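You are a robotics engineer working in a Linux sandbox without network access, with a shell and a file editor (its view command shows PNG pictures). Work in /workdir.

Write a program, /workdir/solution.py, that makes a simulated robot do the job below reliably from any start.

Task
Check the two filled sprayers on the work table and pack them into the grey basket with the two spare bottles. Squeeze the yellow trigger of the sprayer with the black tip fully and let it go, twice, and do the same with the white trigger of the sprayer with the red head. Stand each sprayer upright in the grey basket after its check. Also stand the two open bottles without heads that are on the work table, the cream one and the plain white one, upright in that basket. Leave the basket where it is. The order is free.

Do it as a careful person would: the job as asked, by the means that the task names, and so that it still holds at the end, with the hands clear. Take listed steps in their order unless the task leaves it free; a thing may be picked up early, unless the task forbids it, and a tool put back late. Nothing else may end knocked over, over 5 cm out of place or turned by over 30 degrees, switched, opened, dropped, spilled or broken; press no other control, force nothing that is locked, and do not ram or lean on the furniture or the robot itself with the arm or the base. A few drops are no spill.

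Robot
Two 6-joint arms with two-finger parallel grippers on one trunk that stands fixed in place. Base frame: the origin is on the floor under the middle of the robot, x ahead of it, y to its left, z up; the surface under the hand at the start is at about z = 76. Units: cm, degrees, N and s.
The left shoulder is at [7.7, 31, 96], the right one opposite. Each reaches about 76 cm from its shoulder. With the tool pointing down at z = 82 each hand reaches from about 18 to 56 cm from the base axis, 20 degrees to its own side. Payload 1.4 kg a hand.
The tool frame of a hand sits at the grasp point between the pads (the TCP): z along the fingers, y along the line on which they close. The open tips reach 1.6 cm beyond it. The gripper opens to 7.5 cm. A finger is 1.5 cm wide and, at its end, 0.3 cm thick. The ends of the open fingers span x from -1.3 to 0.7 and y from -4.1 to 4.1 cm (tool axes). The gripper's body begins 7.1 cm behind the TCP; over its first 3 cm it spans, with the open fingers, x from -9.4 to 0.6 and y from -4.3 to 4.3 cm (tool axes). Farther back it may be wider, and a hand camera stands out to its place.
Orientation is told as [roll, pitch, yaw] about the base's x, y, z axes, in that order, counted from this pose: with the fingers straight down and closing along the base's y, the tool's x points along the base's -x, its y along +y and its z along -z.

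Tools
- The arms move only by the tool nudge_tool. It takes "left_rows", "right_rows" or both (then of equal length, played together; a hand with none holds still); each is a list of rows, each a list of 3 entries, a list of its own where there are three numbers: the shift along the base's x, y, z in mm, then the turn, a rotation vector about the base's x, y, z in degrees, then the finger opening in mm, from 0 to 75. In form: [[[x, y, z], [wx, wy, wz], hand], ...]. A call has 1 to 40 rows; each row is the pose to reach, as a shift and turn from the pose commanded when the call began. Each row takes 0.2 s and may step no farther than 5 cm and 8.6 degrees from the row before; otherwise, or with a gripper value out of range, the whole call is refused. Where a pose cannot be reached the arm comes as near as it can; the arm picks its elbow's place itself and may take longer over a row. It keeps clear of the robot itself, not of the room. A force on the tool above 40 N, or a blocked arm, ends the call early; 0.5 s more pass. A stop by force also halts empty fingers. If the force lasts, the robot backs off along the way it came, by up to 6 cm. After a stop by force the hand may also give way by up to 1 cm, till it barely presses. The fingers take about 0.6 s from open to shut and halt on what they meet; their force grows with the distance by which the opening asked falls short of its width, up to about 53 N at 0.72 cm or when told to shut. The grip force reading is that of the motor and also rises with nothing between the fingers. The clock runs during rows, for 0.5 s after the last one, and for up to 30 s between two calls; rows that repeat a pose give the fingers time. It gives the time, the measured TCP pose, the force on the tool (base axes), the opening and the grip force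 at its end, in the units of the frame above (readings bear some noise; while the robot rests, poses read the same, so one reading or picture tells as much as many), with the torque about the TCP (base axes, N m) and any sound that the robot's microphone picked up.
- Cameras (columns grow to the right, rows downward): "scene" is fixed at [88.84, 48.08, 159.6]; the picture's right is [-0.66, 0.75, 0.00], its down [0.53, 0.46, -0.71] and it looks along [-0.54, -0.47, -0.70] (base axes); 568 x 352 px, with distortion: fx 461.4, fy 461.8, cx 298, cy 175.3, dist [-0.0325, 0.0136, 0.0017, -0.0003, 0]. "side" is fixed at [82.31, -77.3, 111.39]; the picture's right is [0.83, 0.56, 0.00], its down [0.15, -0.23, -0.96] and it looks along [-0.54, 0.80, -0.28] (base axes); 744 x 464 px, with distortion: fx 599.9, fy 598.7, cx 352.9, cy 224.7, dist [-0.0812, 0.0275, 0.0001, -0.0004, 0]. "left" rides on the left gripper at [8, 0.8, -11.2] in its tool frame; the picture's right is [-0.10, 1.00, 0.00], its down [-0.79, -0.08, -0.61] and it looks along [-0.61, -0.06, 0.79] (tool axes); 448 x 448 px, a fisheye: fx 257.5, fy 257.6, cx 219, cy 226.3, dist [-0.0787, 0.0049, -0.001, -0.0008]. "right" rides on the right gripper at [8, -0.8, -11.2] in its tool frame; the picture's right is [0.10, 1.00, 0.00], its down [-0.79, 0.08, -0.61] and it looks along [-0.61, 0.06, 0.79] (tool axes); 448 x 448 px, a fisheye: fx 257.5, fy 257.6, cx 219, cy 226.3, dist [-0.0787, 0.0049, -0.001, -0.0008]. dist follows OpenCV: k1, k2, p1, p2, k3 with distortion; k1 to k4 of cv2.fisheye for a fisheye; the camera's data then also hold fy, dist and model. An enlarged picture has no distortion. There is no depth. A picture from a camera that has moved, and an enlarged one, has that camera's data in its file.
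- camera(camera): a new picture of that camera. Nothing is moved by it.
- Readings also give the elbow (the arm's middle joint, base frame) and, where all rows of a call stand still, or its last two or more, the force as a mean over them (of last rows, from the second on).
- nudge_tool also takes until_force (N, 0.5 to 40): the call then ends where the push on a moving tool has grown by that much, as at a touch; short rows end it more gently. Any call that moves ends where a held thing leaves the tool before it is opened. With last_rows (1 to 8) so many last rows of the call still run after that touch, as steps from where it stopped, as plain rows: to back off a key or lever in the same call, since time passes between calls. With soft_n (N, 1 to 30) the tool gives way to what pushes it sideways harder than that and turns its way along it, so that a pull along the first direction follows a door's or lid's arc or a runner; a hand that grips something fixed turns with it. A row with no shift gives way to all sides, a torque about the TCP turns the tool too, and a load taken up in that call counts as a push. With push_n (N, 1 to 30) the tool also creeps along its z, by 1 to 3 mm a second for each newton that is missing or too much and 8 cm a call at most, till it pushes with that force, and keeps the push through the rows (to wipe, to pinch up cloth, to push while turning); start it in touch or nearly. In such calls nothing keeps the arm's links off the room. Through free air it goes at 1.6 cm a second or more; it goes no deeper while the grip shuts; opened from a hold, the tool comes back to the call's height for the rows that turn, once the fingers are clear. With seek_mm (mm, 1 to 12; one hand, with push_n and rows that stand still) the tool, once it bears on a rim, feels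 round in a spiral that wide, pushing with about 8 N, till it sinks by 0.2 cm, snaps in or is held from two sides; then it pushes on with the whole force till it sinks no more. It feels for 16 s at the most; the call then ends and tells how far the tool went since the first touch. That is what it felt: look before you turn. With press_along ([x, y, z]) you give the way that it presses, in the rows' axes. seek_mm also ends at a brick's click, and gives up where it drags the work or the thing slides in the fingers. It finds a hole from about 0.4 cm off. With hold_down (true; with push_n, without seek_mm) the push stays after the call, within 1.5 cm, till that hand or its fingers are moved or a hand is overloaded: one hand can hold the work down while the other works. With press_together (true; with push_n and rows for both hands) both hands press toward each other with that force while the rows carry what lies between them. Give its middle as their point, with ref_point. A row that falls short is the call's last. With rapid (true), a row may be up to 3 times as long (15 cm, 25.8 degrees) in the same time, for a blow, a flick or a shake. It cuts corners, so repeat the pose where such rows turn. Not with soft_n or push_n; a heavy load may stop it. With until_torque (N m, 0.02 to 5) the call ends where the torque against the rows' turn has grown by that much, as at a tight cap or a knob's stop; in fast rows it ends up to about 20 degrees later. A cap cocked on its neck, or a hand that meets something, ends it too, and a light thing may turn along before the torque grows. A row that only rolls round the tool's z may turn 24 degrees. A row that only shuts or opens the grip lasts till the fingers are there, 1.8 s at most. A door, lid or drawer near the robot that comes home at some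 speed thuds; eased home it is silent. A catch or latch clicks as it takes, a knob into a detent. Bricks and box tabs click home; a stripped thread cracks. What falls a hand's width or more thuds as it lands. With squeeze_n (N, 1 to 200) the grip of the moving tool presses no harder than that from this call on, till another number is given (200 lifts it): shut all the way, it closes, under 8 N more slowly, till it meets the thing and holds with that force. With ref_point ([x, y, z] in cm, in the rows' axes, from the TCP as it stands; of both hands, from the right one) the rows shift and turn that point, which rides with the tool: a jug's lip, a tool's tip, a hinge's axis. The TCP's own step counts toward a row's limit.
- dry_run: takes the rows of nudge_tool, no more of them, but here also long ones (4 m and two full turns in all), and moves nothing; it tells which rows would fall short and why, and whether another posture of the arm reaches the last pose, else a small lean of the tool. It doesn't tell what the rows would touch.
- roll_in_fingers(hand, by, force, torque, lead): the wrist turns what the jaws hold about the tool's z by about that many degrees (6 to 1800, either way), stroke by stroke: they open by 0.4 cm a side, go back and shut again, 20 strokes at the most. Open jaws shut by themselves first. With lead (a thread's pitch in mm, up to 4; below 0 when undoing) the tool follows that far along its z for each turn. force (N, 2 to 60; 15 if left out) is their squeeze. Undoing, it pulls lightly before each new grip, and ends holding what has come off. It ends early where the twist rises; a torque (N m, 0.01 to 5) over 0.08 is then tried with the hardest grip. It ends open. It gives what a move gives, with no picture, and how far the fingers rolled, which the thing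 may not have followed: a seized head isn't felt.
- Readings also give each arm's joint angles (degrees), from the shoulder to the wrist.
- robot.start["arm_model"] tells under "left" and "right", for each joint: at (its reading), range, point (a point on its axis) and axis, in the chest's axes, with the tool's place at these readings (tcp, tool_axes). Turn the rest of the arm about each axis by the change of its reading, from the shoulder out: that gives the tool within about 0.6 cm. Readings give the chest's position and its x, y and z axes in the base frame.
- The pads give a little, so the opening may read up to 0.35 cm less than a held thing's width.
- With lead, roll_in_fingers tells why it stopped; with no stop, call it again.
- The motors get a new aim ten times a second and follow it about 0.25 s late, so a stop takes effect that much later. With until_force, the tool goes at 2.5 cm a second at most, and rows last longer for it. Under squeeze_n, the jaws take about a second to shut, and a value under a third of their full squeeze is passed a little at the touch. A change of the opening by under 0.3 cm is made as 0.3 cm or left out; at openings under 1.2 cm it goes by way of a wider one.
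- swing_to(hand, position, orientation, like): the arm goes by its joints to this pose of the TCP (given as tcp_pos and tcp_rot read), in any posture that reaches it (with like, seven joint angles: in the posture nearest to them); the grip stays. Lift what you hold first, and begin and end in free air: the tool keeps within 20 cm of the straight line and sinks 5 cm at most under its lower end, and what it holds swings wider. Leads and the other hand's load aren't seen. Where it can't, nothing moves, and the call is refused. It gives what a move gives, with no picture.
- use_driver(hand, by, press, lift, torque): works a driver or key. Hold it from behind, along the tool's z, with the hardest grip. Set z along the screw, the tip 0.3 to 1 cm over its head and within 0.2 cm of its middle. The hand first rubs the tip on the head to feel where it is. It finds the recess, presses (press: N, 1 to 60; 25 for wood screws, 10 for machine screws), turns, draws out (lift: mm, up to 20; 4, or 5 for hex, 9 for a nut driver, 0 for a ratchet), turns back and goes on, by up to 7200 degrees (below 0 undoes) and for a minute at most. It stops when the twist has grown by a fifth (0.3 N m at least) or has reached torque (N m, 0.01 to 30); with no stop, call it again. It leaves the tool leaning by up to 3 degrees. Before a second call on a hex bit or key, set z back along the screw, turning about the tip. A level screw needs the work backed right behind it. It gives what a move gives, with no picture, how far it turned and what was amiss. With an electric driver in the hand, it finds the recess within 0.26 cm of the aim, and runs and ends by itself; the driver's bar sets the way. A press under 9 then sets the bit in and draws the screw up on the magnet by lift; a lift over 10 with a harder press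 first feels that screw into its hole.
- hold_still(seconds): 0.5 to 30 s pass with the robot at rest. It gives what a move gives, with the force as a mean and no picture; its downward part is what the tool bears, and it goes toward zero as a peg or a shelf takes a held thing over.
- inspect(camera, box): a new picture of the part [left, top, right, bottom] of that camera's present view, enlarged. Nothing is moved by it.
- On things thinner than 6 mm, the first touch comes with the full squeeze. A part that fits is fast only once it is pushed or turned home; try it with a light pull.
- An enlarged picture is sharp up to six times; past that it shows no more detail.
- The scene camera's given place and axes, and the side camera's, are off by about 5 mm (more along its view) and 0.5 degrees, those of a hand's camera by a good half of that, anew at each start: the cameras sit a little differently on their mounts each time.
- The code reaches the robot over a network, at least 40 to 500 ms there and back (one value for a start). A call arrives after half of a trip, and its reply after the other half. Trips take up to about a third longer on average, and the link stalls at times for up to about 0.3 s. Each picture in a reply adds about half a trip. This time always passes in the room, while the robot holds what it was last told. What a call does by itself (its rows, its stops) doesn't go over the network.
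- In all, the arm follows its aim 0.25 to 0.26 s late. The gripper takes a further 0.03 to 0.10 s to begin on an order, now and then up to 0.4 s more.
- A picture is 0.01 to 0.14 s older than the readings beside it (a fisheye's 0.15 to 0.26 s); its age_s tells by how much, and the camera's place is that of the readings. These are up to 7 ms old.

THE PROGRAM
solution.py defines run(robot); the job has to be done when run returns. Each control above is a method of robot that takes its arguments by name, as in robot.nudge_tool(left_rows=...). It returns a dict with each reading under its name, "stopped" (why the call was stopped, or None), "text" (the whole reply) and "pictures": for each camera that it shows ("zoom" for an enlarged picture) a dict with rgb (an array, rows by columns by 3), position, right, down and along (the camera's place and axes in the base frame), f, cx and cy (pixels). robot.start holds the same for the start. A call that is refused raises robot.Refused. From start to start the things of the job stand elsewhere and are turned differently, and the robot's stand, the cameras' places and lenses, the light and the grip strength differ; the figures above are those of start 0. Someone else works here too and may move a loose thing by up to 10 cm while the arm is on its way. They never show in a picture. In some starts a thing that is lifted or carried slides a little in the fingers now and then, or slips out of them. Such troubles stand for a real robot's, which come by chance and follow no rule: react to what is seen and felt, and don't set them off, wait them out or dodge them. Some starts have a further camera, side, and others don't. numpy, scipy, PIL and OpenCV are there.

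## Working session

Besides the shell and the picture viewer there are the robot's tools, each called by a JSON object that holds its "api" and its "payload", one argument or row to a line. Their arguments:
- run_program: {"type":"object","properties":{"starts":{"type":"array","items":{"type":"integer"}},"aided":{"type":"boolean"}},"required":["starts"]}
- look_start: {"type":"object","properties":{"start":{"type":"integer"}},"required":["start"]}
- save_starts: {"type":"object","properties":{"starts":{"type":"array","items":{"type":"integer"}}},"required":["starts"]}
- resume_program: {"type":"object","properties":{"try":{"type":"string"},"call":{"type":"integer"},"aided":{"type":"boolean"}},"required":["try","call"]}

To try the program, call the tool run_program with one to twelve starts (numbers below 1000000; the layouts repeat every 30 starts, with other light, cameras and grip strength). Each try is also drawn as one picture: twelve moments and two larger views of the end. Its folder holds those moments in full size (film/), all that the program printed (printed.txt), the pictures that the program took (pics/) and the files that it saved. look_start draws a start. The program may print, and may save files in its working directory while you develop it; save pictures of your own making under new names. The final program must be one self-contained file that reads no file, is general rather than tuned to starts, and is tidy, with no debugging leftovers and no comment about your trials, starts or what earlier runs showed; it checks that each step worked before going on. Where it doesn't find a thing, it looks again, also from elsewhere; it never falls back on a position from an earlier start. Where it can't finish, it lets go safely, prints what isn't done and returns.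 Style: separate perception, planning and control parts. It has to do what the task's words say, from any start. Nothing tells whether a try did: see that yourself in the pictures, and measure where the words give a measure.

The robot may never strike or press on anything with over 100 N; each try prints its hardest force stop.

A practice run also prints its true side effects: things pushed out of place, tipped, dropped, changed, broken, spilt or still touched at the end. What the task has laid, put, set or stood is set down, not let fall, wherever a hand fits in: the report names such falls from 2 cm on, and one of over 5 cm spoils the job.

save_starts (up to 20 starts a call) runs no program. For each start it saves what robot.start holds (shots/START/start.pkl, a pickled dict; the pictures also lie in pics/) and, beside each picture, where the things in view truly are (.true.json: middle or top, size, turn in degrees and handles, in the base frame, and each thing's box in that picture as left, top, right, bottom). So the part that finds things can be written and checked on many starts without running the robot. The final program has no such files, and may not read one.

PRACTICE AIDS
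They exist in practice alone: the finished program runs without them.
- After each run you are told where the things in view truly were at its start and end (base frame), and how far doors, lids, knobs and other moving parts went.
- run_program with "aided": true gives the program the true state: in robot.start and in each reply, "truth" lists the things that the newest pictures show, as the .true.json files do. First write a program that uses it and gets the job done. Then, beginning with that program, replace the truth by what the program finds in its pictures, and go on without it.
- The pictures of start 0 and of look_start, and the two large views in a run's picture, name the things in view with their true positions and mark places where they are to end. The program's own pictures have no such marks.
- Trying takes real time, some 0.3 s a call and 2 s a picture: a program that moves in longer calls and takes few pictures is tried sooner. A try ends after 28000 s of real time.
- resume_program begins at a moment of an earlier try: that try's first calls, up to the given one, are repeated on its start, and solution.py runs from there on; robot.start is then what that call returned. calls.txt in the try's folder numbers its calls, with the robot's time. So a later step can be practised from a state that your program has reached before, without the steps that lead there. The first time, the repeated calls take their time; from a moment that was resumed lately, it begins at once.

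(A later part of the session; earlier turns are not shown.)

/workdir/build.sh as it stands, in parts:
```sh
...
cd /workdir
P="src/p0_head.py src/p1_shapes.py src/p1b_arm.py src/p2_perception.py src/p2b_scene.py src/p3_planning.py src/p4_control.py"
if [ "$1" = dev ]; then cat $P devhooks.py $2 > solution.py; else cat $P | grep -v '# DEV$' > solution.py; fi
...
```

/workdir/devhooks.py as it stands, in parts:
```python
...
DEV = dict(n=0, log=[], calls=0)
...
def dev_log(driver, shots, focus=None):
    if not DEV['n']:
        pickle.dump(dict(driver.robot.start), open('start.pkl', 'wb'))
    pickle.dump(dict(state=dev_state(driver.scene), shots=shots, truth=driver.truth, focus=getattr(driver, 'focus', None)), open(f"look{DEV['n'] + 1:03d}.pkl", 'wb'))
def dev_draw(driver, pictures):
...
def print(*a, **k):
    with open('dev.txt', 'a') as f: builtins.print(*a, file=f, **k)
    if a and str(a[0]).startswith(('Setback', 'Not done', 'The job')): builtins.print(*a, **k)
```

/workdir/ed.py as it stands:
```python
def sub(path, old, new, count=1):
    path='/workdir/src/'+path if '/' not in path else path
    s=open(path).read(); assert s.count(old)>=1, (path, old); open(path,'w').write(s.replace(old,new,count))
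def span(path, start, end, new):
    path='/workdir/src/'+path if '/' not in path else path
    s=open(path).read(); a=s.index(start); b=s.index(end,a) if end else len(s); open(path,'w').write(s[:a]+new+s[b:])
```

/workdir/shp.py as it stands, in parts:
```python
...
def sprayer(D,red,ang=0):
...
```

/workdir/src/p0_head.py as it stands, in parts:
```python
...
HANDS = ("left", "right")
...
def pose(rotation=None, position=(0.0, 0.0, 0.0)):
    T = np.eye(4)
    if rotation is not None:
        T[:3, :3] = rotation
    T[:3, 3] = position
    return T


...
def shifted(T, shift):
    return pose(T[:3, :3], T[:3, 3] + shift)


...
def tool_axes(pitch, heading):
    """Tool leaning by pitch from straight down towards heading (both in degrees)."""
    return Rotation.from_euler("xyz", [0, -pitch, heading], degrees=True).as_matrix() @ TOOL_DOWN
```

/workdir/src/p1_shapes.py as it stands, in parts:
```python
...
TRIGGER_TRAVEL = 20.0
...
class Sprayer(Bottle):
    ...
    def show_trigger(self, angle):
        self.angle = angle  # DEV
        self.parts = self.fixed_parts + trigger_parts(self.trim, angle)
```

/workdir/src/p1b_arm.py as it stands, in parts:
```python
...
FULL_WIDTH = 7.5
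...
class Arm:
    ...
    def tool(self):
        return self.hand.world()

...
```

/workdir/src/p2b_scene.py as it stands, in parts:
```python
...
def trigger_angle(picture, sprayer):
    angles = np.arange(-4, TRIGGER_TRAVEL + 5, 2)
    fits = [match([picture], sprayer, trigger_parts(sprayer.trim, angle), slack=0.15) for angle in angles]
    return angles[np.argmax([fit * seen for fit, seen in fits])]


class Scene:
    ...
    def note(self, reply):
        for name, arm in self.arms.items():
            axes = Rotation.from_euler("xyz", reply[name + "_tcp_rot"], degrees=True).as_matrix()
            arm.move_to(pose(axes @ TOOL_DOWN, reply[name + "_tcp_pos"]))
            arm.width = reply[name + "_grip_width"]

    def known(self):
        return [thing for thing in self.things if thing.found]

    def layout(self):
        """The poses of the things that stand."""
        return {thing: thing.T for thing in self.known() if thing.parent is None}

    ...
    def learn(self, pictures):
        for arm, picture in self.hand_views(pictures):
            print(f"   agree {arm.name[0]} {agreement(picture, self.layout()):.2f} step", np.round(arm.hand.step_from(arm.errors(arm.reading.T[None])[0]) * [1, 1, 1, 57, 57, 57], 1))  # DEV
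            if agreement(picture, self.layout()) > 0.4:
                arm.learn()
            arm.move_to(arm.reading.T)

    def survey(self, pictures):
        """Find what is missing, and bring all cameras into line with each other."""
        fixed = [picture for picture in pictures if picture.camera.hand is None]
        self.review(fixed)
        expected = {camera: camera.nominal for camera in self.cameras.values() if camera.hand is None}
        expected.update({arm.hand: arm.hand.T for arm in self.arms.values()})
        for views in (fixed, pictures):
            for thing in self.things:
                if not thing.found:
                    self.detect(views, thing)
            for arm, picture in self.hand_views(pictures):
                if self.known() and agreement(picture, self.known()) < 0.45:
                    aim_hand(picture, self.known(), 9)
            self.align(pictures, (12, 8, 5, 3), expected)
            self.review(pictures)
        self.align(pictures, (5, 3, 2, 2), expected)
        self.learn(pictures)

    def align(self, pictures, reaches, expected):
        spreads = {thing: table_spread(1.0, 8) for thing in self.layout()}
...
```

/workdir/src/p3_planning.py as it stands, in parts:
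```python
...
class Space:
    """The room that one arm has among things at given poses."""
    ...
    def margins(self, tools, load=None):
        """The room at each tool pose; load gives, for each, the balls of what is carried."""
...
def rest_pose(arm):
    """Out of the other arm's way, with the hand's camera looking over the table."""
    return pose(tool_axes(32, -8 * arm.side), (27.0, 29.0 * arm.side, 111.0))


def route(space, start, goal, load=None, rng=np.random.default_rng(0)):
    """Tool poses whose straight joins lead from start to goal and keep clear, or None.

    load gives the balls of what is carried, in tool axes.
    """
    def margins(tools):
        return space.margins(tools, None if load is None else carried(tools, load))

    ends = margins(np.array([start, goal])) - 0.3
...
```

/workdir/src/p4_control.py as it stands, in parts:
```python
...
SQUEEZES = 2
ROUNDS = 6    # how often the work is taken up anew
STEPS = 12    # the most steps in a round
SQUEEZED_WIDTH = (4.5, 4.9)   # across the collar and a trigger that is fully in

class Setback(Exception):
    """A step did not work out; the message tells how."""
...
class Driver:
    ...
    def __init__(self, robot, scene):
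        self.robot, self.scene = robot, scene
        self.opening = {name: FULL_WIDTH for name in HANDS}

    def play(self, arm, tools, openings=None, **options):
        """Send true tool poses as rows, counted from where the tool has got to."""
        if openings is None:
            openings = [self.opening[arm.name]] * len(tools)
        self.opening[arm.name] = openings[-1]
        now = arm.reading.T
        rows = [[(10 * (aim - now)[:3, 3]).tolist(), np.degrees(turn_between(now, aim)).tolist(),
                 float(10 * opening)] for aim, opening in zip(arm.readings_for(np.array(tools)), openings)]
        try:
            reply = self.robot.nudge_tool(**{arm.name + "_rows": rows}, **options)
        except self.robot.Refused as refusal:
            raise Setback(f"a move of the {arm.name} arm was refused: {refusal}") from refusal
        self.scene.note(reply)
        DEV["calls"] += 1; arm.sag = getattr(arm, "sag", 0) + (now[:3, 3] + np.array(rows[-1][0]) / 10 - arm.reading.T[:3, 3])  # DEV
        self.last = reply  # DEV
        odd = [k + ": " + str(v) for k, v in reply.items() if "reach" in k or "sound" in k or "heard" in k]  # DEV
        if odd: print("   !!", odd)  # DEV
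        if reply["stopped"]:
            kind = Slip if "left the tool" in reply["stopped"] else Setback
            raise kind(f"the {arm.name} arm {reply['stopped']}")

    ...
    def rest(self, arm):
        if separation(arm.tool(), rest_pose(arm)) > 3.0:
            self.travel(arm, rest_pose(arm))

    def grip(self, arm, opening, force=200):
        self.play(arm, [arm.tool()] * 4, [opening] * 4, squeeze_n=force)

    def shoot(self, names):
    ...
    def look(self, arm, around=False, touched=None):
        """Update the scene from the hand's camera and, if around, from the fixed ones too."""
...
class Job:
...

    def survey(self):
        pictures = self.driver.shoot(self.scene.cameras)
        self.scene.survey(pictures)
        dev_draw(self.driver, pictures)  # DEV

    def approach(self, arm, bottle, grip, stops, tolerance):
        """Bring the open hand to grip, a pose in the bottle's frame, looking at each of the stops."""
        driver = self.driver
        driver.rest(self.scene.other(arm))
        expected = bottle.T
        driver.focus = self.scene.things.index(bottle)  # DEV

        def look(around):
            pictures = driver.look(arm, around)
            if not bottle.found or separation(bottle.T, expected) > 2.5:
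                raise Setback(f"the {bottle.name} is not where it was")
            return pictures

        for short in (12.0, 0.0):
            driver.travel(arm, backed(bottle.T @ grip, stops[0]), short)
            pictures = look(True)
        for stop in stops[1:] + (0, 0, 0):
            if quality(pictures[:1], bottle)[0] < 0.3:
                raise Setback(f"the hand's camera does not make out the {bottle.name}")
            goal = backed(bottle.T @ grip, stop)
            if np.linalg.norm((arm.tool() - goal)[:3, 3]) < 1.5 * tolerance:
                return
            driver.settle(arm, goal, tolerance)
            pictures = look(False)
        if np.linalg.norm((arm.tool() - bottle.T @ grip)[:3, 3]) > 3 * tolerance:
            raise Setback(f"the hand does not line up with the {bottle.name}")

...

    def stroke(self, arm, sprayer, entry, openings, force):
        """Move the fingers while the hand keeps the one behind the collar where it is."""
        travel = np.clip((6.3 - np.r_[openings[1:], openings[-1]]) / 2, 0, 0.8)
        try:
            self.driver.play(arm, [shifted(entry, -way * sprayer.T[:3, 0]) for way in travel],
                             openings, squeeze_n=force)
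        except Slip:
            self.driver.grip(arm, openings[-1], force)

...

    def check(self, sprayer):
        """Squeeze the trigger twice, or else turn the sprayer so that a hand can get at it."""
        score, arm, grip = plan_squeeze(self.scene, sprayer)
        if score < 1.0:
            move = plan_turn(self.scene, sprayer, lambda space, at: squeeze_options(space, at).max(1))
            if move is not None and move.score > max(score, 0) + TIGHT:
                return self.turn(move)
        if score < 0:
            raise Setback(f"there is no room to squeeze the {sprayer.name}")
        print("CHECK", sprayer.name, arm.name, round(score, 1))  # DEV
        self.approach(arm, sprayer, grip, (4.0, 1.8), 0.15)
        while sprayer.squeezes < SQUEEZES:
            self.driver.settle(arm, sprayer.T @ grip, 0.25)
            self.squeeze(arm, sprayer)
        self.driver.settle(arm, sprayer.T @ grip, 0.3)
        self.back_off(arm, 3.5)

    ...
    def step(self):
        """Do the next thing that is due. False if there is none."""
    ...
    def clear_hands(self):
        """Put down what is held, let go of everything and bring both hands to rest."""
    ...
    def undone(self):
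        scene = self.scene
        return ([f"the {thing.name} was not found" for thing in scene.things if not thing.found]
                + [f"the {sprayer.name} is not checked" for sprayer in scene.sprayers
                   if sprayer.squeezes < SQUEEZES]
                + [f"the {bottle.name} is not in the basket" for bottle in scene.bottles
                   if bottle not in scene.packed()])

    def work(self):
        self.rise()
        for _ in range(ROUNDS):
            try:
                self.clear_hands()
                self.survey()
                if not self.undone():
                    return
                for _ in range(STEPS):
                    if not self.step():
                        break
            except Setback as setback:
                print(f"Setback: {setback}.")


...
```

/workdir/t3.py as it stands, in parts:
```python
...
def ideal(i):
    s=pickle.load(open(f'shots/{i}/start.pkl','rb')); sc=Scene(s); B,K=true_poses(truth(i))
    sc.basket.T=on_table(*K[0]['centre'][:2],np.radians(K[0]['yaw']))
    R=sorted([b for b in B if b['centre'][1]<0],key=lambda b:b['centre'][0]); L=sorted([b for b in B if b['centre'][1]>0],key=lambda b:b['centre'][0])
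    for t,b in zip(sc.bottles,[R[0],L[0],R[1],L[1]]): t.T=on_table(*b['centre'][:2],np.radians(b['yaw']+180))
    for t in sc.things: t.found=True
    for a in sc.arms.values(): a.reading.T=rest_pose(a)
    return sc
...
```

```bash
cd /workdir && python3 - <<'E'
from ed import *
C='p4_control.py'
sub(C,'''        self.opening = {name: FULL_WIDTH for name in HANDS}
''','''        self.opening = {name: FULL_WIDTH for name in HANDS}
        self.clicks = 0
''')
sub(C,'''        self.scene.note(reply)
''','''        self.scene.note(reply)
        self.clicks += "click" in str(reply.get("heard"))
''')
span(C,'    def stroke(self','    def check(','''    def stroke(self, arm, sprayer, entry, openings):
        """Move the fingers gently while the hand keeps the one behind the collar where it is."""
        travel = np.clip((6.3 - np.r_[openings[1:], openings[-1]]) / 2, 0, 0.8)
        try:
            self.driver.play(arm, [shifted(entry, -way * sprayer.T[:3, 0]) for way in travel],
                             openings, squeeze_n=35)
        except Slip:   # a trigger that yields feels like a load that leaves
            self.driver.grip(arm, openings[-1], 35)

    def squeeze(self, arm, sprayer):
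        """One full squeeze of the trigger, and its release."""
        driver, entry, clicks = self.driver, arm.tool(), self.driver.clicks
        self.stroke(arm, sprayer, entry, [6.8, 6.4, 6.0, 5.6, 5.2, 4.8, 4.4, 4.0, 3.6, 3.6])
        print("   stroke", arm.width, driver.last[arm.name + "_finger_force"])  # DEV
        driver.grip(arm, 3.6)
        sprayer.show_trigger(TRIGGER_TRAVEL)
        angle = trigger_angle(driver.look(arm, touched=sprayer)[0], sprayer)
        sprayer.show_trigger(0)
        print("   squeezed", arm.width, angle, driver.last[arm.name + "_finger_force"], driver.clicks - clicks)  # DEV
        signs = [driver.clicks > clicks, abs(arm.width - SQUEEZED_WIDTH) < 0.2, angle >= TRIGGER_TRAVEL - 2]
        full = sum(signs) >= 2
        sprayer.squeezes += full
        self.stroke(arm, sprayer, entry, [4.4, 4.8, 5.2, 5.6, 6.0, 6.4, 6.8, 7.2, 7.5, 7.5, 7.5])
        angle = trigger_angle(driver.look(arm, True, sprayer)[0], sprayer)
        print("   released", arm.width, angle)  # DEV
        if not full:
            raise Setback(f"the trigger of the {sprayer.name} did not go all the way in")
        if angle > 4:
            raise Setback(f"the trigger of the {sprayer.name} has not come back")

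''')
sub(C,'SQUEEZED_WIDTH = (4.5, 4.9)   #','SQUEEZED_WIDTH = 4.7   #')
sub(C,'ROUNDS = 6 ','ROUNDS = 10 ')
span(C,'    def survey(self):','    def approach(','''    def survey(self):
        """Look with all cameras, and from further places for as long as something is missing."""
        scene, driver = self.scene, self.driver
        scene.survey(driver.shoot(scene.cameras))
        for arm in scene.arms.values():
            for viewpoint in viewpoints(arm):
                if len(scene.known()) < len(scene.things):
                    print("LOOK elsewhere", arm.name)  # DEV
                    driver.travel(arm, viewpoint)
                    scene.survey(driver.shoot(scene.cameras))
            driver.rest(arm)

''')
span(C,'    def work(self):',None,'''    def take_up(self):
        """Start afresh with clear hands and do what is due. True if nothing was left to do."""
        self.clear_hands()
        self.survey()
        if not self.undone():
            return True
        for _ in range(STEPS):
            if not self.step():
                break
        return False

    def work(self):
        attempt(self.rise)
        if not any(attempt(self.take_up) for _ in range(ROUNDS)):
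            attempt(self.clear_hands)


def attempt(action):
    """The result of action, or None if it met a setback."""
    try:
        return action()
    except Setback as setback:
        print(f"Setback: {setback}.")
        return None


def run(robot):
    job = Job(robot)
    job.work()
    print("Not done: " + "; ".join(job.undone()) + "." if job.undone() else "The job is done.")
''')
sub('p3_planning.py','''def route(space''','''def viewpoints(arm):
    """High tool poses from which the hand's camera sees other parts of the table."""
    return [pose(tool_axes(pitch, heading * arm.side), (x, y * arm.side, 109.0))
            for x, y, pitch, heading in ((38, 12, 35, -25), (46, 32, 40, 0), (30, 42, 20, 20))]


def route(space''')
# dev drawing moves into shoot-independent hook
sub('p2b_scene.py','''        self.align(pictures, (5, 3, 2, 2), expected)
        self.learn(pictures)
''','''        self.align(pictures, (5, 3, 2, 2), expected)
        self.learn(pictures)
        if "driver" in globals().get("DEV", ()): dev_draw(DEV["driver"], pictures)  # DEV
''')
sub('./devhooks.py','''    if not DEV['n']:
''','''    DEV['driver'] = driver
    if not DEV['n']:
''')
E
cat > t6.py <<'E'
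from t3 import *
for i in (0,2,21):
    sc=ideal(i)
    for a in sc.arms.values():
        sp=Space(sc,a,sc.layout()); V=viewpoints(a); P=[rest_pose(a)]+V+[rest_pose(a)]
        print(np.round(sp.margins(np.array(V)),1),[len(route(sp,p,q)) for p,q in zip(P,P[1:])])
E
python3 t6.py; ./build.sh dev
```

```text
[5.  5.  1.7] [1, 1, 1, 1]
[5.  5.  1.7] [1, 1, 1, 1]
[5.  5.  1.7] [1, 1, 1, 1]
[5.  5.  1.7] [1, 1, 1, 1]
[5.  5.  1.7] [1, 1, 1, 1]
[5.  5.  1.7] [1, 1, 1, 1]
1863 solution.py
```

{"api": "run_program", "payload": {
  "starts": [9,1006,2027,3018,4009,5000,6022,7013,8006,9027,10019,11011],
  "aided": true
}}

```text
start 9: the program ran to its end; ended at 500 s after 304 calls; force stops 0; side effects: none; picture: runs/016_start9/film.png
truly, at the start (base frame, cm): black-tipped spray head trigger middle [32.0, 25.4, 92.4], turned to -0.0 degrees (shut 0.0, open 20.0); spray bottle middle [32.0, 22.0, 83.7], turned -90.0 degrees; grey basket top [37.8, -0.9, 76.3], turned 177.0 degrees; red spray head trigger middle [32.0, -35.5, 92.4], turned to -0.0 degrees (shut 0.0, open 20.0); spray bottle middle [32.0, -32.0, 83.7], turned 90.0 degrees; spray bottle middle [45.4, -37.9, 83.7], turned -91.0 degrees; spray bottle middle [57.4, 21.6, 83.7], turned -107.0 degrees; red spray head middle [32.0, -32.4, 86.8], turned 90.0 degrees; red spray head nozzle middle [32.0, -36.9, 96.3], turned to 90.0 degrees (shut 0.0, open 90.0); black-tipped spray head middle [32.0, 22.4, 86.8], turned -90.0 degrees; black-tipped spray head nozzle middle [32.0, 26.9, 96.3], turned to 90.0 degrees (shut 0.0, open 90.0); basket middle [37.8, -0.9, 81.3], turned 177.0 degrees
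truly, at the end (base frame, cm): black-tipped spray head trigger middle [37.6, 7.3, 92.7], turned to -0.0 degrees (shut 0.0, open 20.0); spray bottle middle [35.4, 4.7, 84.0], turned -130.0 degrees; grey basket top [37.8, -0.9, 76.3], turned 177.0 degrees; red spray head trigger middle [30.9, -2.4, 92.7], turned to -0.0 degrees (shut 0.0, open 20.0); spray bottle middle [28.7, -5.0, 84.0], turned -131.0 degrees; spray bottle middle [40.9, -5.4, 84.0], turned -76.0 degrees; spray bottle middle [47.8, 2.9, 84.0], turned -131.0 degrees; black-tipped spray head nozzle middle [38.5, 8.4, 96.6], turned to 90.0 degrees (shut 0.0, open 90.0); red spray head middle [28.9, -4.7, 87.1], turned -131.0 degrees; black-tipped spray head middle [35.7, 5.0, 87.1], turned -130.0 degrees; red spray head nozzle middle [31.9, -1.4, 96.6], turned to 90.0 degrees (shut 0.0, open 90.0); basket middle [37.8, -0.9, 81.3], turned 177.0 degrees
truly, parts that move: black-tipped spray head trigger turns from 0 (shut) to 20 (open) degrees: -0 at the start, -0 to 20 on the way, -0 at the end; red spray head trigger turns from 0 (shut) to 20 (open) degrees: -0 at the start, -0 to 20 on the way, -0 at the end; red spray head nozzle turns from 0 (shut) to 90 (open) degrees: 90 at the start, 90 to 90 on the way, 90 at the end; black-tipped spray head nozzle turns from 0 (shut) to 90 (open) degrees: 90 at the start, 90 to 90 on the way, 90 at the end
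The job is done.

start 1006: the program ran to its end; ended at 467 s after 271 calls; force stops 0; side effects: none; picture: runs/016_start1006/film.png
truly, at the start (base frame, cm): black-tipped spray head trigger middle [37.0, 35.5, 92.4], turned to -0.0 degrees (shut 0.0, open 20.0); spray bottle middle [37.0, 32.0, 83.7], turned -90.0 degrees; grey basket top [56.7, 4.0, 76.3], turned 81.0 degrees; red spray head trigger middle [37.0, -25.5, 92.4], turned to -0.0 degrees (shut 0.0, open 20.0); spray bottle middle [37.0, -22.0, 83.7], turned 90.0 degrees; spray bottle middle [49.0, -21.1, 83.7], turned 90.0 degrees; spray bottle middle [58.4, 38.7, 83.7], turned -174.0 degrees; red spray head middle [37.0, -22.4, 86.8], turned 90.0 degrees; black-tipped spray head middle [37.0, 32.4, 86.8], turned -90.0 degrees; red spray head nozzle middle [37.0, -26.9, 96.3], turned to 90.0 degrees (shut 0.0, open 90.0); black-tipped spray head nozzle middle [37.0, 36.9, 96.3], turned to 90.0 degrees (shut 0.0, open 90.0); basket middle [56.7, 4.0, 81.3], turned 81.0 degrees
truly, at the end (base frame, cm): black-tipped spray head trigger middle [64.7, 2.3, 92.7], turned to -0.0 degrees (shut 0.0, open 20.0); spray bottle middle [61.6, 0.7, 84.0], turned -151.0 degrees; grey basket top [56.7, 4.0, 76.3], turned 81.0 degrees; red spray head trigger middle [66.6, 10.5, 92.7], turned to -0.0 degrees (shut 0.0, open 20.0); spray bottle middle [63.3, 11.6, 84.0], turned 162.0 degrees; spray bottle middle [50.7, -3.8, 84.0], turned 108.0 degrees; spray bottle middle [52.7, 7.6, 84.0], turned 150.0 degrees
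truly, parts that move: black-tipped spray head trigger turns from 0 (shut) to 20 (open) degrees: -0 at the start, -0 to 20 on the way, -0 at the end; red spray head trigger turns from 0 (shut) to 20 (open) degrees: -0 at the start, -0 to 20 on the way, -0 at the end; red spray head nozzle turns from 0 (shut) to 90 (open) degrees: 90 at the start, 90 to 90 on the way, 90 at the end; black-tipped spray head nozzle turns from 0 (shut) to 90 (open) degrees: 90 at the start, 90 to 90 on the way, 90 at the end; seedling turns from -85 (shut) to 85 (open) degrees: 0 at the start, 0 to 0 on the way, 0 at the end; seedling turns from -85 (shut) to 85 (open) degrees: 0 at the start, 0 to 0 on the way, 0 at the end; seedling turns from -85 (shut) to 85 (open) degrees: 0 at the start, 0 to 0 on the way, 0 at the end
Setback: the right arm stopped in row 8 (right hand): the held thing left the tool; the commanded pose is now the measured one.
The job is done.

start 2027: the program ran to its end; ended at 448 s after 249 calls; force stops 0; side effects: none; picture: runs/016_start2027/film.png
truly, at the start (base frame, cm): black-tipped spray head trigger middle [37.0, 30.4, 92.4], turned to -0.0 degrees (shut 0.0, open 20.0); spray bottle middle [37.0, 27.0, 83.7], turned -90.0 degrees; grey basket top [42.0, 1.7, 76.3], turned -177.0 degrees; red spray head trigger middle [37.0, -30.5, 92.4], turned to -0.0 degrees (shut 0.0, open 20.0); spray bottle middle [37.0, -27.0, 83.7], turned 90.0 degrees; spray bottle middle [49.0, -23.2, 83.7], turned -175.0 degrees; spray bottle middle [59.8, 25.1, 83.7], turned -160.0 degrees; red spray head middle [37.0, -27.4, 86.8], turned 90.0 degrees; black-tipped spray head middle [37.0, 27.4, 86.8], turned -90.0 degrees; black-tipped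 spray head nozzle middle [37.0, 31.9, 96.3], turned to 90.0 degrees (shut 0.0, open 90.0); red spray head nozzle middle [37.0, -31.9, 96.3], turned to 90.0 degrees (shut 0.0, open 90.0); basket middle [42.0, 1.7, 81.3], turned -177.0 degrees
truly, at the end (base frame, cm): black-tipped spray head trigger middle [41.5, 9.4, 92.7], turned to -0.0 degrees (shut 0.0, open 20.0); spray bottle middle [39.2, 6.8, 84.0], turned -132.0 degrees; grey basket top [42.0, 1.7, 76.3], turned -177.0 degrees; red spray head trigger middle [36.1, -6.7, 92.7], turned to -0.0 degrees (shut 0.0, open 20.0); spray bottle middle [33.9, -4.0, 84.0], turned 130.0 degrees; spray bottle middle [45.4, -2.9, 84.0], turned -123.0 degrees; spray bottle middle [51.0, 6.6, 84.0], turned 178.0 degrees; red spray head nozzle middle [37.0, -7.8, 96.6], turned to 90.0 degrees (shut 0.0, open 90.0); black-tipped spray head nozzle middle [42.4, 10.4, 96.6], turned to 90.0 degrees (shut 0.0, open 90.0); black-tipped spray head middle [39.4, 7.1, 87.1], turned -132.0 degrees; red spray head middle [34.2, -4.3, 87.1], turned 130.0 degrees; basket middle [42.0, 1.7, 81.3], turned -177.0 degrees
truly, parts that move: black-tipped spray head trigger turns from 0 (shut) to 20 (open) degrees: -0 at the start, -0 to 20 on the way, -0 at the end; red spray head trigger turns from 0 (shut) to 20 (open) degrees: -0 at the start, -0 to 20 on the way, -0 at the end; black-tipped spray head nozzle turns from 0 (shut) to 90 (open) degrees: 90 at the start, 90 to 90 on the way, 90 at the end; red spray head nozzle turns from 0 (shut) to 90 (open) degrees: 90 at the start, 90 to 90 on the way, 90 at the end
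The job is done.

start 3018: the program ran to its end; ended at 416 s after 235 calls; force stops 0; side effects: none; picture: runs/016_start3018/film.png
truly, at the start (base frame, cm): black-tipped spray head trigger middle [37.0, 30.5, 92.4], turned to -0.0 degrees (shut 0.0, open 20.0); spray bottle middle [37.0, 27.0, 83.7], turned -90.0 degrees; grey basket top [51.9, 6.8, 76.3], turned 1.0 degrees; red spray head trigger middle [37.0, -30.5, 92.4], turned to -0.0 degrees (shut 0.0, open 20.0); spray bottle middle [37.0, -27.0, 83.7], turned 90.0 degrees; spray bottle middle [57.2, -23.7, 83.7], turned 177.0 degrees; spray bottle middle [56.6, 32.2, 83.7], turned 76.0 degrees; black-tipped spray head middle [37.0, 27.4, 86.8], turned -90.0 degrees; red spray head middle [37.0, -27.4, 86.8], turned 90.0 degrees; black-tipped spray head nozzle middle [37.0, 31.9, 96.3], turned to 90.0 degrees (shut 0.0, open 90.0); red spray head nozzle middle [37.0, -31.9, 96.3], turned to 90.0 degrees (shut 0.0, open 90.0); basket middle [51.9, 6.8, 81.3], turned 1.0 degrees
truly, at the end (base frame, cm): black-tipped spray head trigger middle [46.4, 4.6, 92.7], turned to -0.0 degrees (shut 0.0, open 20.0); spray bottle middle [43.8, 2.4, 84.0], turned -140.0 degrees; grey basket top [51.9, 6.8, 76.3], turned 1.0 degrees; red spray head trigger middle [52.9, 9.6, 92.7], turned to -0.0 degrees (shut 0.0, open 20.0); spray bottle middle [49.8, 11.0, 84.0], turned 157.0 degrees; spray bottle middle [55.5, 2.4, 84.0], turned -112.0 degrees; spray bottle middle [61.4, 11.3, 84.0], turned 85.0 degrees; black-tipped spray head nozzle middle [47.5, 5.5, 96.6], turned to 90.0 degrees (shut 0.0, open 90.0); red spray head middle [50.1, 10.8, 87.1], turned 157.0 degrees; black-tipped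 spray head middle [44.1, 2.6, 87.1], turned -140.0 degrees; red spray head nozzle middle [54.2, 9.1, 96.6], turned to 90.0 degrees (shut 0.0, open 90.0)
truly, parts that move: black-tipped spray head trigger turns from 0 (shut) to 20 (open) degrees: -0 at the start, -0 to 20 on the way, -0 at the end; red spray head trigger turns from 0 (shut) to 20 (open) degrees: -0 at the start, -0 to 20 on the way, -0 at the end; black-tipped spray head nozzle turns from 0 (shut) to 90 (open) degrees: 90 at the start, 90 to 90 on the way, 90 at the end; red spray head nozzle turns from 0 (shut) to 90 (open) degrees: 90 at the start, 90 to 90 on the way, 90 at the end; seedling turns from -85 (shut) to 85 (open) degrees: 0 at the start, 0 to 0 on the way, 0 at the end
The job is done.

start 4009: the program ran to its end; ended at 515 s after 311 calls; force stops 0; side effects: none; picture: runs/016_start4009/film.png
truly, at the start (base frame, cm): black-tipped spray head trigger middle [32.0, 30.4, 92.4], turned to -0.0 degrees (shut 0.0, open 20.0); spray bottle middle [32.0, 27.0, 83.7], turned -90.0 degrees; grey basket top [52.5, -6.5, 76.3], turned -85.0 degrees; red spray head trigger middle [32.0, -30.5, 92.4], turned to -0.0 degrees (shut 0.0, open 20.0); spray bottle middle [32.0, -27.0, 83.7], turned 90.0 degrees; spray bottle middle [49.0, -32.7, 83.7], turned 177.0 degrees; spray bottle middle [57.7, 26.2, 83.7], turned -81.0 degrees; black-tipped spray head nozzle middle [32.0, 31.9, 96.3], turned to 90.0 degrees (shut 0.0, open 90.0); red spray head middle [32.0, -27.4, 86.8], turned 90.0 degrees; black-tipped spray head middle [32.0, 27.4, 86.8], turned -90.0 degrees; red spray head nozzle middle [32.0, -31.9, 96.3], turned to 90.0 degrees (shut 0.0,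 open 90.0); basket middle [52.5, -6.5, 81.3], turned -85.0 degrees; sponge middle [55.0, 60.0, 77.6]
truly, at the end (base frame, cm): black-tipped spray head trigger middle [51.1, -1.9, 92.7], turned to -0.0 degrees (shut 0.0, open 20.0); spray bottle middle [48.1, -3.6, 84.0], turned -149.0 degrees; grey basket top [52.5, -6.5, 76.3], turned -85.0 degrees; red spray head trigger middle [51.9, -15.0, 92.7], turned to -0.0 degrees (shut 0.0, open 20.0); spray bottle middle [48.6, -16.0, 84.0], turned -163.0 degrees; spray bottle middle [57.9, -8.6, 84.0], turned 174.0 degrees; spray bottle middle [56.8, 2.8, 84.0], turned -104.0 degrees; red spray head middle [49.0, -15.9, 87.1], turned -163.0 degrees; red spray head nozzle middle [53.3, -14.6, 96.6], turned to 90.0 degrees (shut 0.0, open 90.0); black-tipped spray head middle [48.4, -3.4, 87.1], turned -149.0 degrees; black-tipped spray head nozzle middle [52.3, -1.2, 96.6], turned to 90.0 degrees (shut 0.0, open 90.0)
truly, parts that move: black-tipped spray head trigger turns from 0 (shut) to 20 (open) degrees: -0 at the start, -0 to 20 on the way, -0 at the end; red spray head trigger turns from 0 (shut) to 20 (open) degrees: -0 at the start, -0 to 20 on the way, -0 at the end; black-tipped spray head nozzle turns from 0 (shut) to 90 (open) degrees: 90 at the start, 90 to 90 on the way, 90 at the end; red spray head nozzle turns from 0 (shut) to 90 (open) degrees: 90 at the start, 90 to 90 on the way, 90 at the end
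The job is done.

start 5000: the program ran to its end; ended at 1135 s after 548 calls; force stops 0; side effects: bottle tipped; bottle was dropped, not set down; picture: runs/016_start5000/film.png
truly, at the start (base frame, cm): black-tipped spray head trigger middle [37.0, 30.4, 92.4], turned to -0.0 degrees (shut 0.0, open 20.0); spray bottle middle [37.0, 27.0, 83.7], turned -90.0 degrees; grey basket top [55.2, -2.2, 76.3], turned -4.0 degrees; red spray head trigger middle [37.0, -30.5, 92.4], turned to -0.0 degrees (shut 0.0, open 20.0); spray bottle middle [37.0, -27.0, 83.7], turned 90.0 degrees; spray bottle middle [48.2, -27.1, 83.7], turned 93.0 degrees; spray bottle middle [58.2, 22.7, 83.7], turned 90.0 degrees; black-tipped spray head middle [37.0, 27.4, 86.8], turned -90.0 degrees; red spray head middle [37.0, -27.4, 86.8], turned 90.0 degrees; black-tipped spray head nozzle middle [37.0, 31.9, 96.3], turned to 90.0 degrees (shut 0.0, open 90.0); red spray head nozzle middle [37.0, -31.9, 96.3], turned to 90.0 degrees (shut 0.0, open 90.0); basket middle [55.2, -2.2, 81.3], turned -4.0 degrees
truly, at the end (base frame, cm): black-tipped spray head trigger middle [67.2, -5.8, 92.7], turned to -0.0 degrees (shut 0.0, open 20.0); spray bottle middle [64.0, -7.0, 84.0], turned -159.0 degrees; grey basket top [55.2, -2.2, 76.3], turned -4.0 degrees; red spray head trigger middle [39.6, -49.6, 78.1], turned to -0.0 degrees (shut 0.0, open 20.0); spray bottle middle [39.9, -40.6, 80.6], turned 20.0 degrees; spray bottle middle [52.1, -6.5, 84.0], turned 117.0 degrees; spray bottle middle [58.8, 2.4, 84.0], turned 71.0 degrees; red spray head middle [40.1, -43.7, 80.5], turned 20.0 degrees; red spray head nozzle middle [39.6, -53.7, 77.2], turned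 to 90.0 degrees (shut 0.0, open 90.0)
truly, parts that move: black-tipped spray head trigger turns from 0 (shut) to 20 (open) degrees: -0 at the start, -0 to 20 on the way, -0 at the end; red spray head trigger turns from 0 (shut) to 20 (open) degrees: -0 at the start, -0 to 20 on the way, -0 at the end; black-tipped spray head nozzle turns from 0 (shut) to 90 (open) degrees: 90 at the start, 90 to 90 on the way, 90 at the end; red spray head nozzle turns from 0 (shut) to 90 (open) degrees: 90 at the start, 90 to 90 on the way, 90 at the end
Setback: the left arm stopped in row 6 (left hand): the held thing left the tool; the commanded pose is now the measured one.
Not done: the sprayer with the red head was not found; the sprayer with the red head is not in the basket.

start 6022: the program ran to its end; ended at 455 s after 301 calls; force stops 0; side effects: none; picture: runs/016_start6022/film.png
truly, at the start (base frame, cm): black-tipped spray head trigger middle [32.0, 35.4, 92.4], turned to -0.0 degrees (shut 0.0, open 20.0); spray bottle middle [32.0, 32.0, 83.7], turned -90.0 degrees; grey basket top [39.9, 2.5, 76.3], turned -177.0 degrees; red spray head trigger middle [32.0, -25.5, 92.4], turned to -0.0 degrees (shut 0.0, open 20.0); spray bottle middle [32.0, -22.0, 83.7], turned 90.0 degrees; spray bottle middle [49.7, -22.8, 83.7], turned 89.0 degrees; spray bottle middle [50.1, 30.0, 83.7], turned -9.0 degrees; red spray head middle [32.0, -22.4, 86.8], turned 90.0 degrees; black-tipped spray head middle [32.0, 32.4, 86.8], turned -90.0 degrees; red spray head nozzle middle [32.0, -26.9, 96.3], turned to 90.0 degrees (shut 0.0, open 90.0); black-tipped spray head nozzle middle [32.0, 36.9, 96.3], turned to 90.0 degrees (shut 0.0, open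 90.0); basket middle [39.9, 2.5, 81.3], turned -177.0 degrees
truly, at the end (base frame, cm): black-tipped spray head trigger middle [33.2, 4.2, 92.7], turned to -0.0 degrees (shut 0.0, open 20.0); spray bottle middle [30.7, 6.6, 84.0], turned 136.0 degrees; grey basket top [39.9, 2.5, 76.3], turned -177.0 degrees; red spray head trigger middle [52.3, -4.1, 92.7], turned to -0.0 degrees (shut 0.0, open 20.0); spray bottle middle [49.6, -2.0, 84.0], turned 143.0 degrees; spray bottle middle [37.7, -2.2, 84.0], turned 123.0 degrees; spray bottle middle [42.6, 7.5, 84.0], turned -42.0 degrees; black-tipped spray head middle [31.0, 6.4, 87.1], turned 136.0 degrees; black-tipped spray head nozzle middle [34.3, 3.3, 96.6], turned to 90.0 degrees (shut 0.0, open 90.0); red spray head nozzle middle [53.5, -4.9, 96.6], turned to 90.0 degrees (shut 0.0, open 90.0); red spray head middle [49.9, -2.2, 87.1], turned 143.0 degrees; basket middle [39.9, 2.5, 81.3], turned -177.0 degrees
truly, parts that move: black-tipped spray head trigger turns from 0 (shut) to 20 (open) degrees: -0 at the start, -0 to 20 on the way, -0 at the end; red spray head trigger turns from 0 (shut) to 20 (open) degrees: -0 at the start, -0 to 20 on the way, -0 at the end; red spray head nozzle turns from 0 (shut) to 90 (open) degrees: 90 at the start, 90 to 90 on the way, 90 at the end; black-tipped spray head nozzle turns from 0 (shut) to 90 (open) degrees: 90 at the start, 90 to 90 on the way, 90 at the end
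The job is done.

start 7013: the program ran to its end; ended at 460 s after 253 calls; force stops 0; side effects: none; picture: runs/016_start7013/film.png
truly, at the start (base frame, cm): black-tipped spray head trigger middle [37.0, 30.4, 92.4], turned to -0.0 degrees (shut 0.0, open 20.0); spray bottle middle [37.0, 27.0, 83.7], turned -90.0 degrees; grey basket top [46.7, 3.5, 76.3], turned 173.0 degrees; red spray head trigger middle [37.0, -30.5, 92.4], turned to -0.0 degrees (shut 0.0, open 20.0); spray bottle middle [37.0, -27.0, 83.7], turned 90.0 degrees; spray bottle middle [62.2, -35.2, 83.7], turned 179.0 degrees; spray bottle middle [53.8, 27.3, 83.7], turned -74.0 degrees; red spray head middle [37.0, -27.4, 86.8], turned 90.0 degrees; black-tipped spray head middle [37.0, 27.4, 86.8], turned -90.0 degrees; red spray head nozzle middle [37.0, -31.9, 96.3], turned to 90.0 degrees (shut 0.0, open 90.0); black-tipped spray head nozzle middle [37.0, 31.9, 96.3], turned to 90.0 degrees (shut 0.0, open 90.0); basket middle [46.7, 3.5, 81.3], turned 173.0 degrees
truly, at the end (base frame, cm): black-tipped spray head trigger middle [41.1, 12.7, 92.7], turned to -0.0 degrees (shut 0.0, open 20.0); spray bottle middle [38.9, 10.0, 84.0], turned -130.0 degrees; grey basket top [46.7, 3.5, 76.3], turned 173.0 degrees; red spray head trigger middle [46.2, -3.6, 92.7], turned to -0.0 degrees (shut 0.0, open 20.0); spray bottle middle [43.6, -1.3, 84.0], turned 140.0 degrees; spray bottle middle [55.2, -2.4, 84.0], turned -145.0 degrees; spray bottle middle [50.9, 7.7, 84.0], turned -67.0 degrees; black-tipped spray head nozzle middle [42.0, 13.8, 96.6], turned to 90.0 degrees (shut 0.0, open 90.0); black-tipped spray head middle [39.1, 10.3, 87.1], turned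 -130.0 degrees; red spray head nozzle middle [47.3, -4.5, 96.6], turned to 90.0 degrees (shut 0.0, open 90.0); red spray head middle [43.9, -1.6, 87.1], turned 140.0 degrees
truly, parts that move: black-tipped spray head trigger turns from 0 (shut) to 20 (open) degrees: -0 at the start, -0 to 20 on the way, -0 at the end; red spray head trigger turns from 0 (shut) to 20 (open) degrees: -0 at the start, -0 to 20 on the way, -0 at the end; red spray head nozzle turns from 0 (shut) to 90 (open) degrees: 90 at the start, 90 to 90 on the way, 90 at the end; black-tipped spray head nozzle turns from 0 (shut) to 90 (open) degrees: 90 at the start, 90 to 90 on the way, 90 at the end
The job is done.

start 8006: the program ran to its end; ended at 400 s after 246 calls; force stops 0; side effects: none; picture: runs/016_start8006/film.png
truly, at the start (base frame, cm): black-tipped spray head trigger middle [37.0, 30.4, 92.4], turned to -0.0 degrees (shut 0.0, open 20.0); spray bottle middle [37.0, 27.0, 83.7], turned -90.0 degrees; grey basket top [53.9, 0.9, 76.3], turned 177.0 degrees; red spray head trigger middle [37.0, -30.5, 92.4], turned to -0.0 degrees (shut 0.0, open 20.0); spray bottle middle [37.0, -27.0, 83.7], turned 90.0 degrees; spray bottle middle [60.4, -27.8, 83.7], turned 86.0 degrees; spray bottle middle [59.9, 34.2, 83.7], turned 0.0 degrees; red spray head middle [37.0, -27.4, 86.8], turned 90.0 degrees; black-tipped spray head middle [37.0, 27.4, 86.8], turned -90.0 degrees; red spray head nozzle middle [37.0, -31.9, 96.3], turned to 90.0 degrees (shut 0.0, open 90.0); black-tipped spray head nozzle middle [37.0, 31.9, 96.3], turned to 90.0 degrees (shut 0.0, open 90.0); basket middle [53.9, 0.9, 81.3], turned 177.0 degrees
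truly, at the end (base frame, cm): black-tipped spray head trigger middle [65.6, -2.6, 92.7], turned to -0.0 degrees (shut 0.0, open 20.0); spray bottle middle [62.5, -4.0, 84.0], turned -156.0 degrees; grey basket top [53.9, 0.9, 76.3], turned 177.0 degrees; red spray head trigger middle [48.7, 4.1, 92.7], turned to -0.0 degrees (shut 0.0, open 20.0); spray bottle middle [45.8, 5.9, 84.0], turned 148.0 degrees; spray bottle middle [51.1, -3.4, 84.0], turned 129.0 degrees; spray bottle middle [57.4, 5.4, 84.0], turned -15.0 degrees; red spray head middle [46.1, 5.7, 87.1], turned 148.0 degrees; red spray head nozzle middle [49.9, 3.3, 96.6], turned to 90.0 degrees (shut 0.0, open 90.0)
truly, parts that move: black-tipped spray head trigger turns from 0 (shut) to 20 (open) degrees: -0 at the start, -0 to 20 on the way, -0 at the end; red spray head trigger turns from 0 (shut) to 20 (open) degrees: -0 at the start, -0 to 20 on the way, -0 at the end; red spray head nozzle turns from 0 (shut) to 90 (open) degrees: 90 at the start, 90 to 90 on the way, 90 at the end; black-tipped spray head nozzle turns from 0 (shut) to 90 (open) degrees: 90 at the start, 90 to 90 on the way, 90 at the end
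The job is done.

start 9027: the program ran to its end; ended at 500 s after 280 calls; force stops 0; side effects: none; picture: runs/016_start9027/film.png
truly, at the start (base frame, cm): black-tipped spray head trigger middle [37.0, 25.4, 92.4], turned to -0.0 degrees (shut 0.0, open 20.0); spray bottle middle [37.0, 22.0, 83.7], turned -90.0 degrees; grey basket top [44.8, -6.9, 76.3], turned -3.0 degrees; red spray head trigger middle [37.0, -35.5, 92.4], turned to -0.0 degrees (shut 0.0, open 20.0); spray bottle middle [37.0, -32.0, 83.7], turned 90.0 degrees; spray bottle middle [59.2, -37.1, 83.7], turned 179.0 degrees; spray bottle middle [65.7, 20.3, 83.7], turned -68.0 degrees; red spray head middle [37.0, -32.4, 86.8], turned 90.0 degrees; red spray head nozzle middle [37.0, -36.9, 96.3], turned to 90.0 degrees (shut 0.0, open 90.0); black-tipped spray head nozzle middle [37.0, 26.9, 96.3], turned to 90.0 degrees (shut 0.0, open 90.0); black-tipped spray head middle [37.0, 22.4, 86.8], turned -90.0 degrees; basket middle [44.8, -6.9, 81.3], turned -3.0 degrees; sponge middle [60.0, 55.0, 77.6]
truly, at the end (base frame, cm): black-tipped spray head trigger middle [39.3, 1.2, 92.7], turned to -0.0 degrees (shut 0.0, open 20.0); spray bottle middle [36.8, -1.2, 84.0], turned -137.0 degrees; grey basket top [44.8, -6.9, 76.3], turned -3.0 degrees; red spray head trigger middle [45.0, -9.7, 92.7], turned to -0.0 degrees (shut 0.0, open 20.0); spray bottle middle [42.0, -11.3, 84.0], turned -152.0 degrees; spray bottle middle [53.8, -12.1, 84.0], turned -153.0 degrees; spray bottle middle [48.5, -2.7, 84.0], turned -97.0 degrees; red spray head middle [42.3, -11.2, 87.1], turned -152.0 degrees; red spray head nozzle middle [46.3, -9.1, 96.6], turned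 to 90.0 degrees (shut 0.0, open 90.0); black-tipped spray head nozzle middle [40.3, 2.1, 96.6], turned to 90.0 degrees (shut 0.0, open 90.0); black-tipped spray head middle [37.1, -0.9, 87.1], turned -137.0 degrees; basket middle [44.8, -6.9, 81.3], turned -3.0 degrees
truly, parts that move: black-tipped spray head trigger turns from 0 (shut) to 20 (open) degrees: -0 at the start, -0 to 20 on the way, -0 at the end; red spray head trigger turns from 0 (shut) to 20 (open) degrees: -0 at the start, -0 to 20 on the way, -0 at the end; red spray head nozzle turns from 0 (shut) to 90 (open) degrees: 90 at the start, 90 to 90 on the way, 90 at the end; black-tipped spray head nozzle turns from 0 (shut) to 90 (open) degrees: 90 at the start, 90 to 90 on the way, 90 at the end
The job is done.

start 10019: the program ran to its end; ended at 575 s after 322 calls; force stops 0; side effects: none; picture: runs/016_start10019/film.png
truly, at the start (base frame, cm): black-tipped spray head trigger middle [32.0, 30.4, 92.4], turned to -0.0 degrees (shut 0.0, open 20.0); spray bottle middle [32.0, 27.0, 83.7], turned -90.0 degrees; grey basket top [46.8, 2.0, 76.3], turned -2.0 degrees; red spray head trigger middle [32.0, -30.5, 92.4], turned to -0.0 degrees (shut 0.0, open 20.0); spray bottle middle [32.0, -27.0, 83.7], turned 90.0 degrees; spray bottle middle [58.0, -26.6, 83.7], turned 2.0 degrees; spray bottle middle [55.1, 39.1, 83.7], turned 178.0 degrees; black-tipped spray head middle [32.0, 27.4, 86.8], turned -90.0 degrees; red spray head middle [32.0, -27.4, 86.8], turned 90.0 degrees; black-tipped spray head nozzle middle [32.0, 31.9, 96.3], turned to 90.0 degrees (shut 0.0, open 90.0); red spray head nozzle middle [32.0, -31.9, 96.3], turned to 90.0 degrees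 (shut 0.0, open 90.0); basket middle [46.8, 2.0, 81.3], turned -2.0 degrees
truly, at the end (base frame, cm): black-tipped spray head trigger middle [58.8, -1.0, 92.7], turned to -0.0 degrees (shut 0.0, open 20.0); spray bottle middle [55.7, -2.7, 84.0], turned -152.0 degrees; grey basket top [46.8, 2.0, 76.3], turned -2.0 degrees; red spray head trigger middle [40.2, 9.7, 92.7], turned to -0.0 degrees (shut 0.0, open 20.0); spray bottle middle [37.9, 7.1, 84.0], turned -131.0 degrees; spray bottle middle [43.7, -2.7, 84.0], turned 34.0 degrees; spray bottle middle [50.4, 6.4, 84.0], turned 137.0 degrees; red spray head nozzle middle [41.1, 10.8, 96.6], turned to 90.0 degrees (shut 0.0, open 90.0); red spray head middle [38.2, 7.4, 87.1], turned -131.0 degrees; black-tipped spray head middle [56.1, -2.5, 87.1], turned -152.0 degrees
truly, parts that move: black-tipped spray head trigger turns from 0 (shut) to 20 (open) degrees: -0 at the start, -0 to 20 on the way, -0 at the end; red spray head trigger turns from 0 (shut) to 20 (open) degrees: -0 at the start, -0 to 20 on the way, -0 at the end; black-tipped spray head nozzle turns from 0 (shut) to 90 (open) degrees: 90 at the start, 90 to 90 on the way, 90 at the end; red spray head nozzle turns from 0 (shut) to 90 (open) degrees: 90 at the start, 90 to 90 on the way, 90 at the end; seedling turns from -85 (shut) to 85 (open) degrees: 0 at the start, 0 to 0 on the way, 0 at the end; seedling turns from -85 (shut) to 85 (open) degrees: 0 at the start, 0 to 0 on the way, 0 at the end; seedling turns from -85 (shut) to 85 (open) degrees: 0 at the start, 0 to 0 on the way, 0 at the end; seedling turns from -85 (shut) to 85 (open) degrees: 0 at the start, 0 to 0 on the way, 0 at the end
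Setback: the right arm stopped in row 7 (right hand): the held thing left the tool; the commanded pose is now the measured one.
The job is done.

start 11011: the program ran to its end; ended at 420 s after 245 calls; force stops 0; side effects: none; picture: runs/016_start11011/film.png
truly, at the start (base frame, cm): black-tipped spray head trigger middle [37.0, 35.4, 92.4], turned to -0.0 degrees (shut 0.0, open 20.0); spray bottle middle [37.0, 32.0, 83.7], turned -90.0 degrees; grey basket top [42.0, 0.5, 76.3], turned -168.0 degrees; red spray head trigger middle [37.0, -25.5, 92.4], turned to -0.0 degrees (shut 0.0, open 20.0); spray bottle middle [37.0, -22.0, 83.7], turned 90.0 degrees; spray bottle middle [52.0, -21.0, 83.7], turned -90.0 degrees; spray bottle middle [66.8, 34.4, 83.7], turned 173.0 degrees; red spray head middle [37.0, -22.4, 86.8], turned 90.0 degrees; black-tipped spray head middle [37.0, 32.4, 86.8], turned -90.0 degrees; red spray head nozzle middle [37.0, -26.9, 96.3], turned to 90.0 degrees (shut 0.0, open 90.0); black-tipped spray head nozzle middle [37.0, 36.9, 96.3], turned to 90.0 degrees (shut 0.0, open 90.0); basket middle [42.0, 0.5, 81.3], turned -168.0 degrees
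truly, at the end (base frame, cm): black-tipped spray head trigger middle [34.9, 0.7, 92.7], turned to -0.0 degrees (shut 0.0, open 20.0); spray bottle middle [32.5, 3.2, 84.0], turned 133.0 degrees; grey basket top [42.0, 0.5, 76.3], turned -168.0 degrees; red spray head trigger middle [47.7, 3.4, 92.7], turned to -0.0 degrees (shut 0.0, open 20.0); spray bottle middle [44.8, 5.3, 84.0], turned 146.0 degrees; spray bottle middle [40.3, -4.7, 84.0], turned -64.0 degrees; spray bottle middle [51.8, -2.6, 84.0], turned 132.0 degrees; black-tipped spray head nozzle middle [35.9, -0.3, 96.6], turned to 90.0 degrees (shut 0.0, open 90.0); black-tipped spray head middle [32.8, 3.0, 87.1], turned 133.0 degrees; red spray head middle [45.1, 5.1, 87.1], turned 146.0 degrees; red spray head nozzle middle [48.8, 2.6, 96.6], turned to 90.0 degrees (shut 0.0, open 90.0)
truly, parts that move: black-tipped spray head trigger turns from 0 (shut) to 20 (open) degrees: -0 at the start, -0 to 20 on the way, -0 at the end; red spray head trigger turns from 0 (shut) to 20 (open) degrees: -0 at the start, -0 to 20 on the way, -0 at the end; red spray head nozzle turns from 0 (shut) to 90 (open) degrees: 90 at the start, 90 to 90 on the way, 90 at the end; black-tipped spray head nozzle turns from 0 (shut) to 90 (open) degrees: 90 at the start, 90 to 90 on the way, 90 at the end
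The job is done.
```

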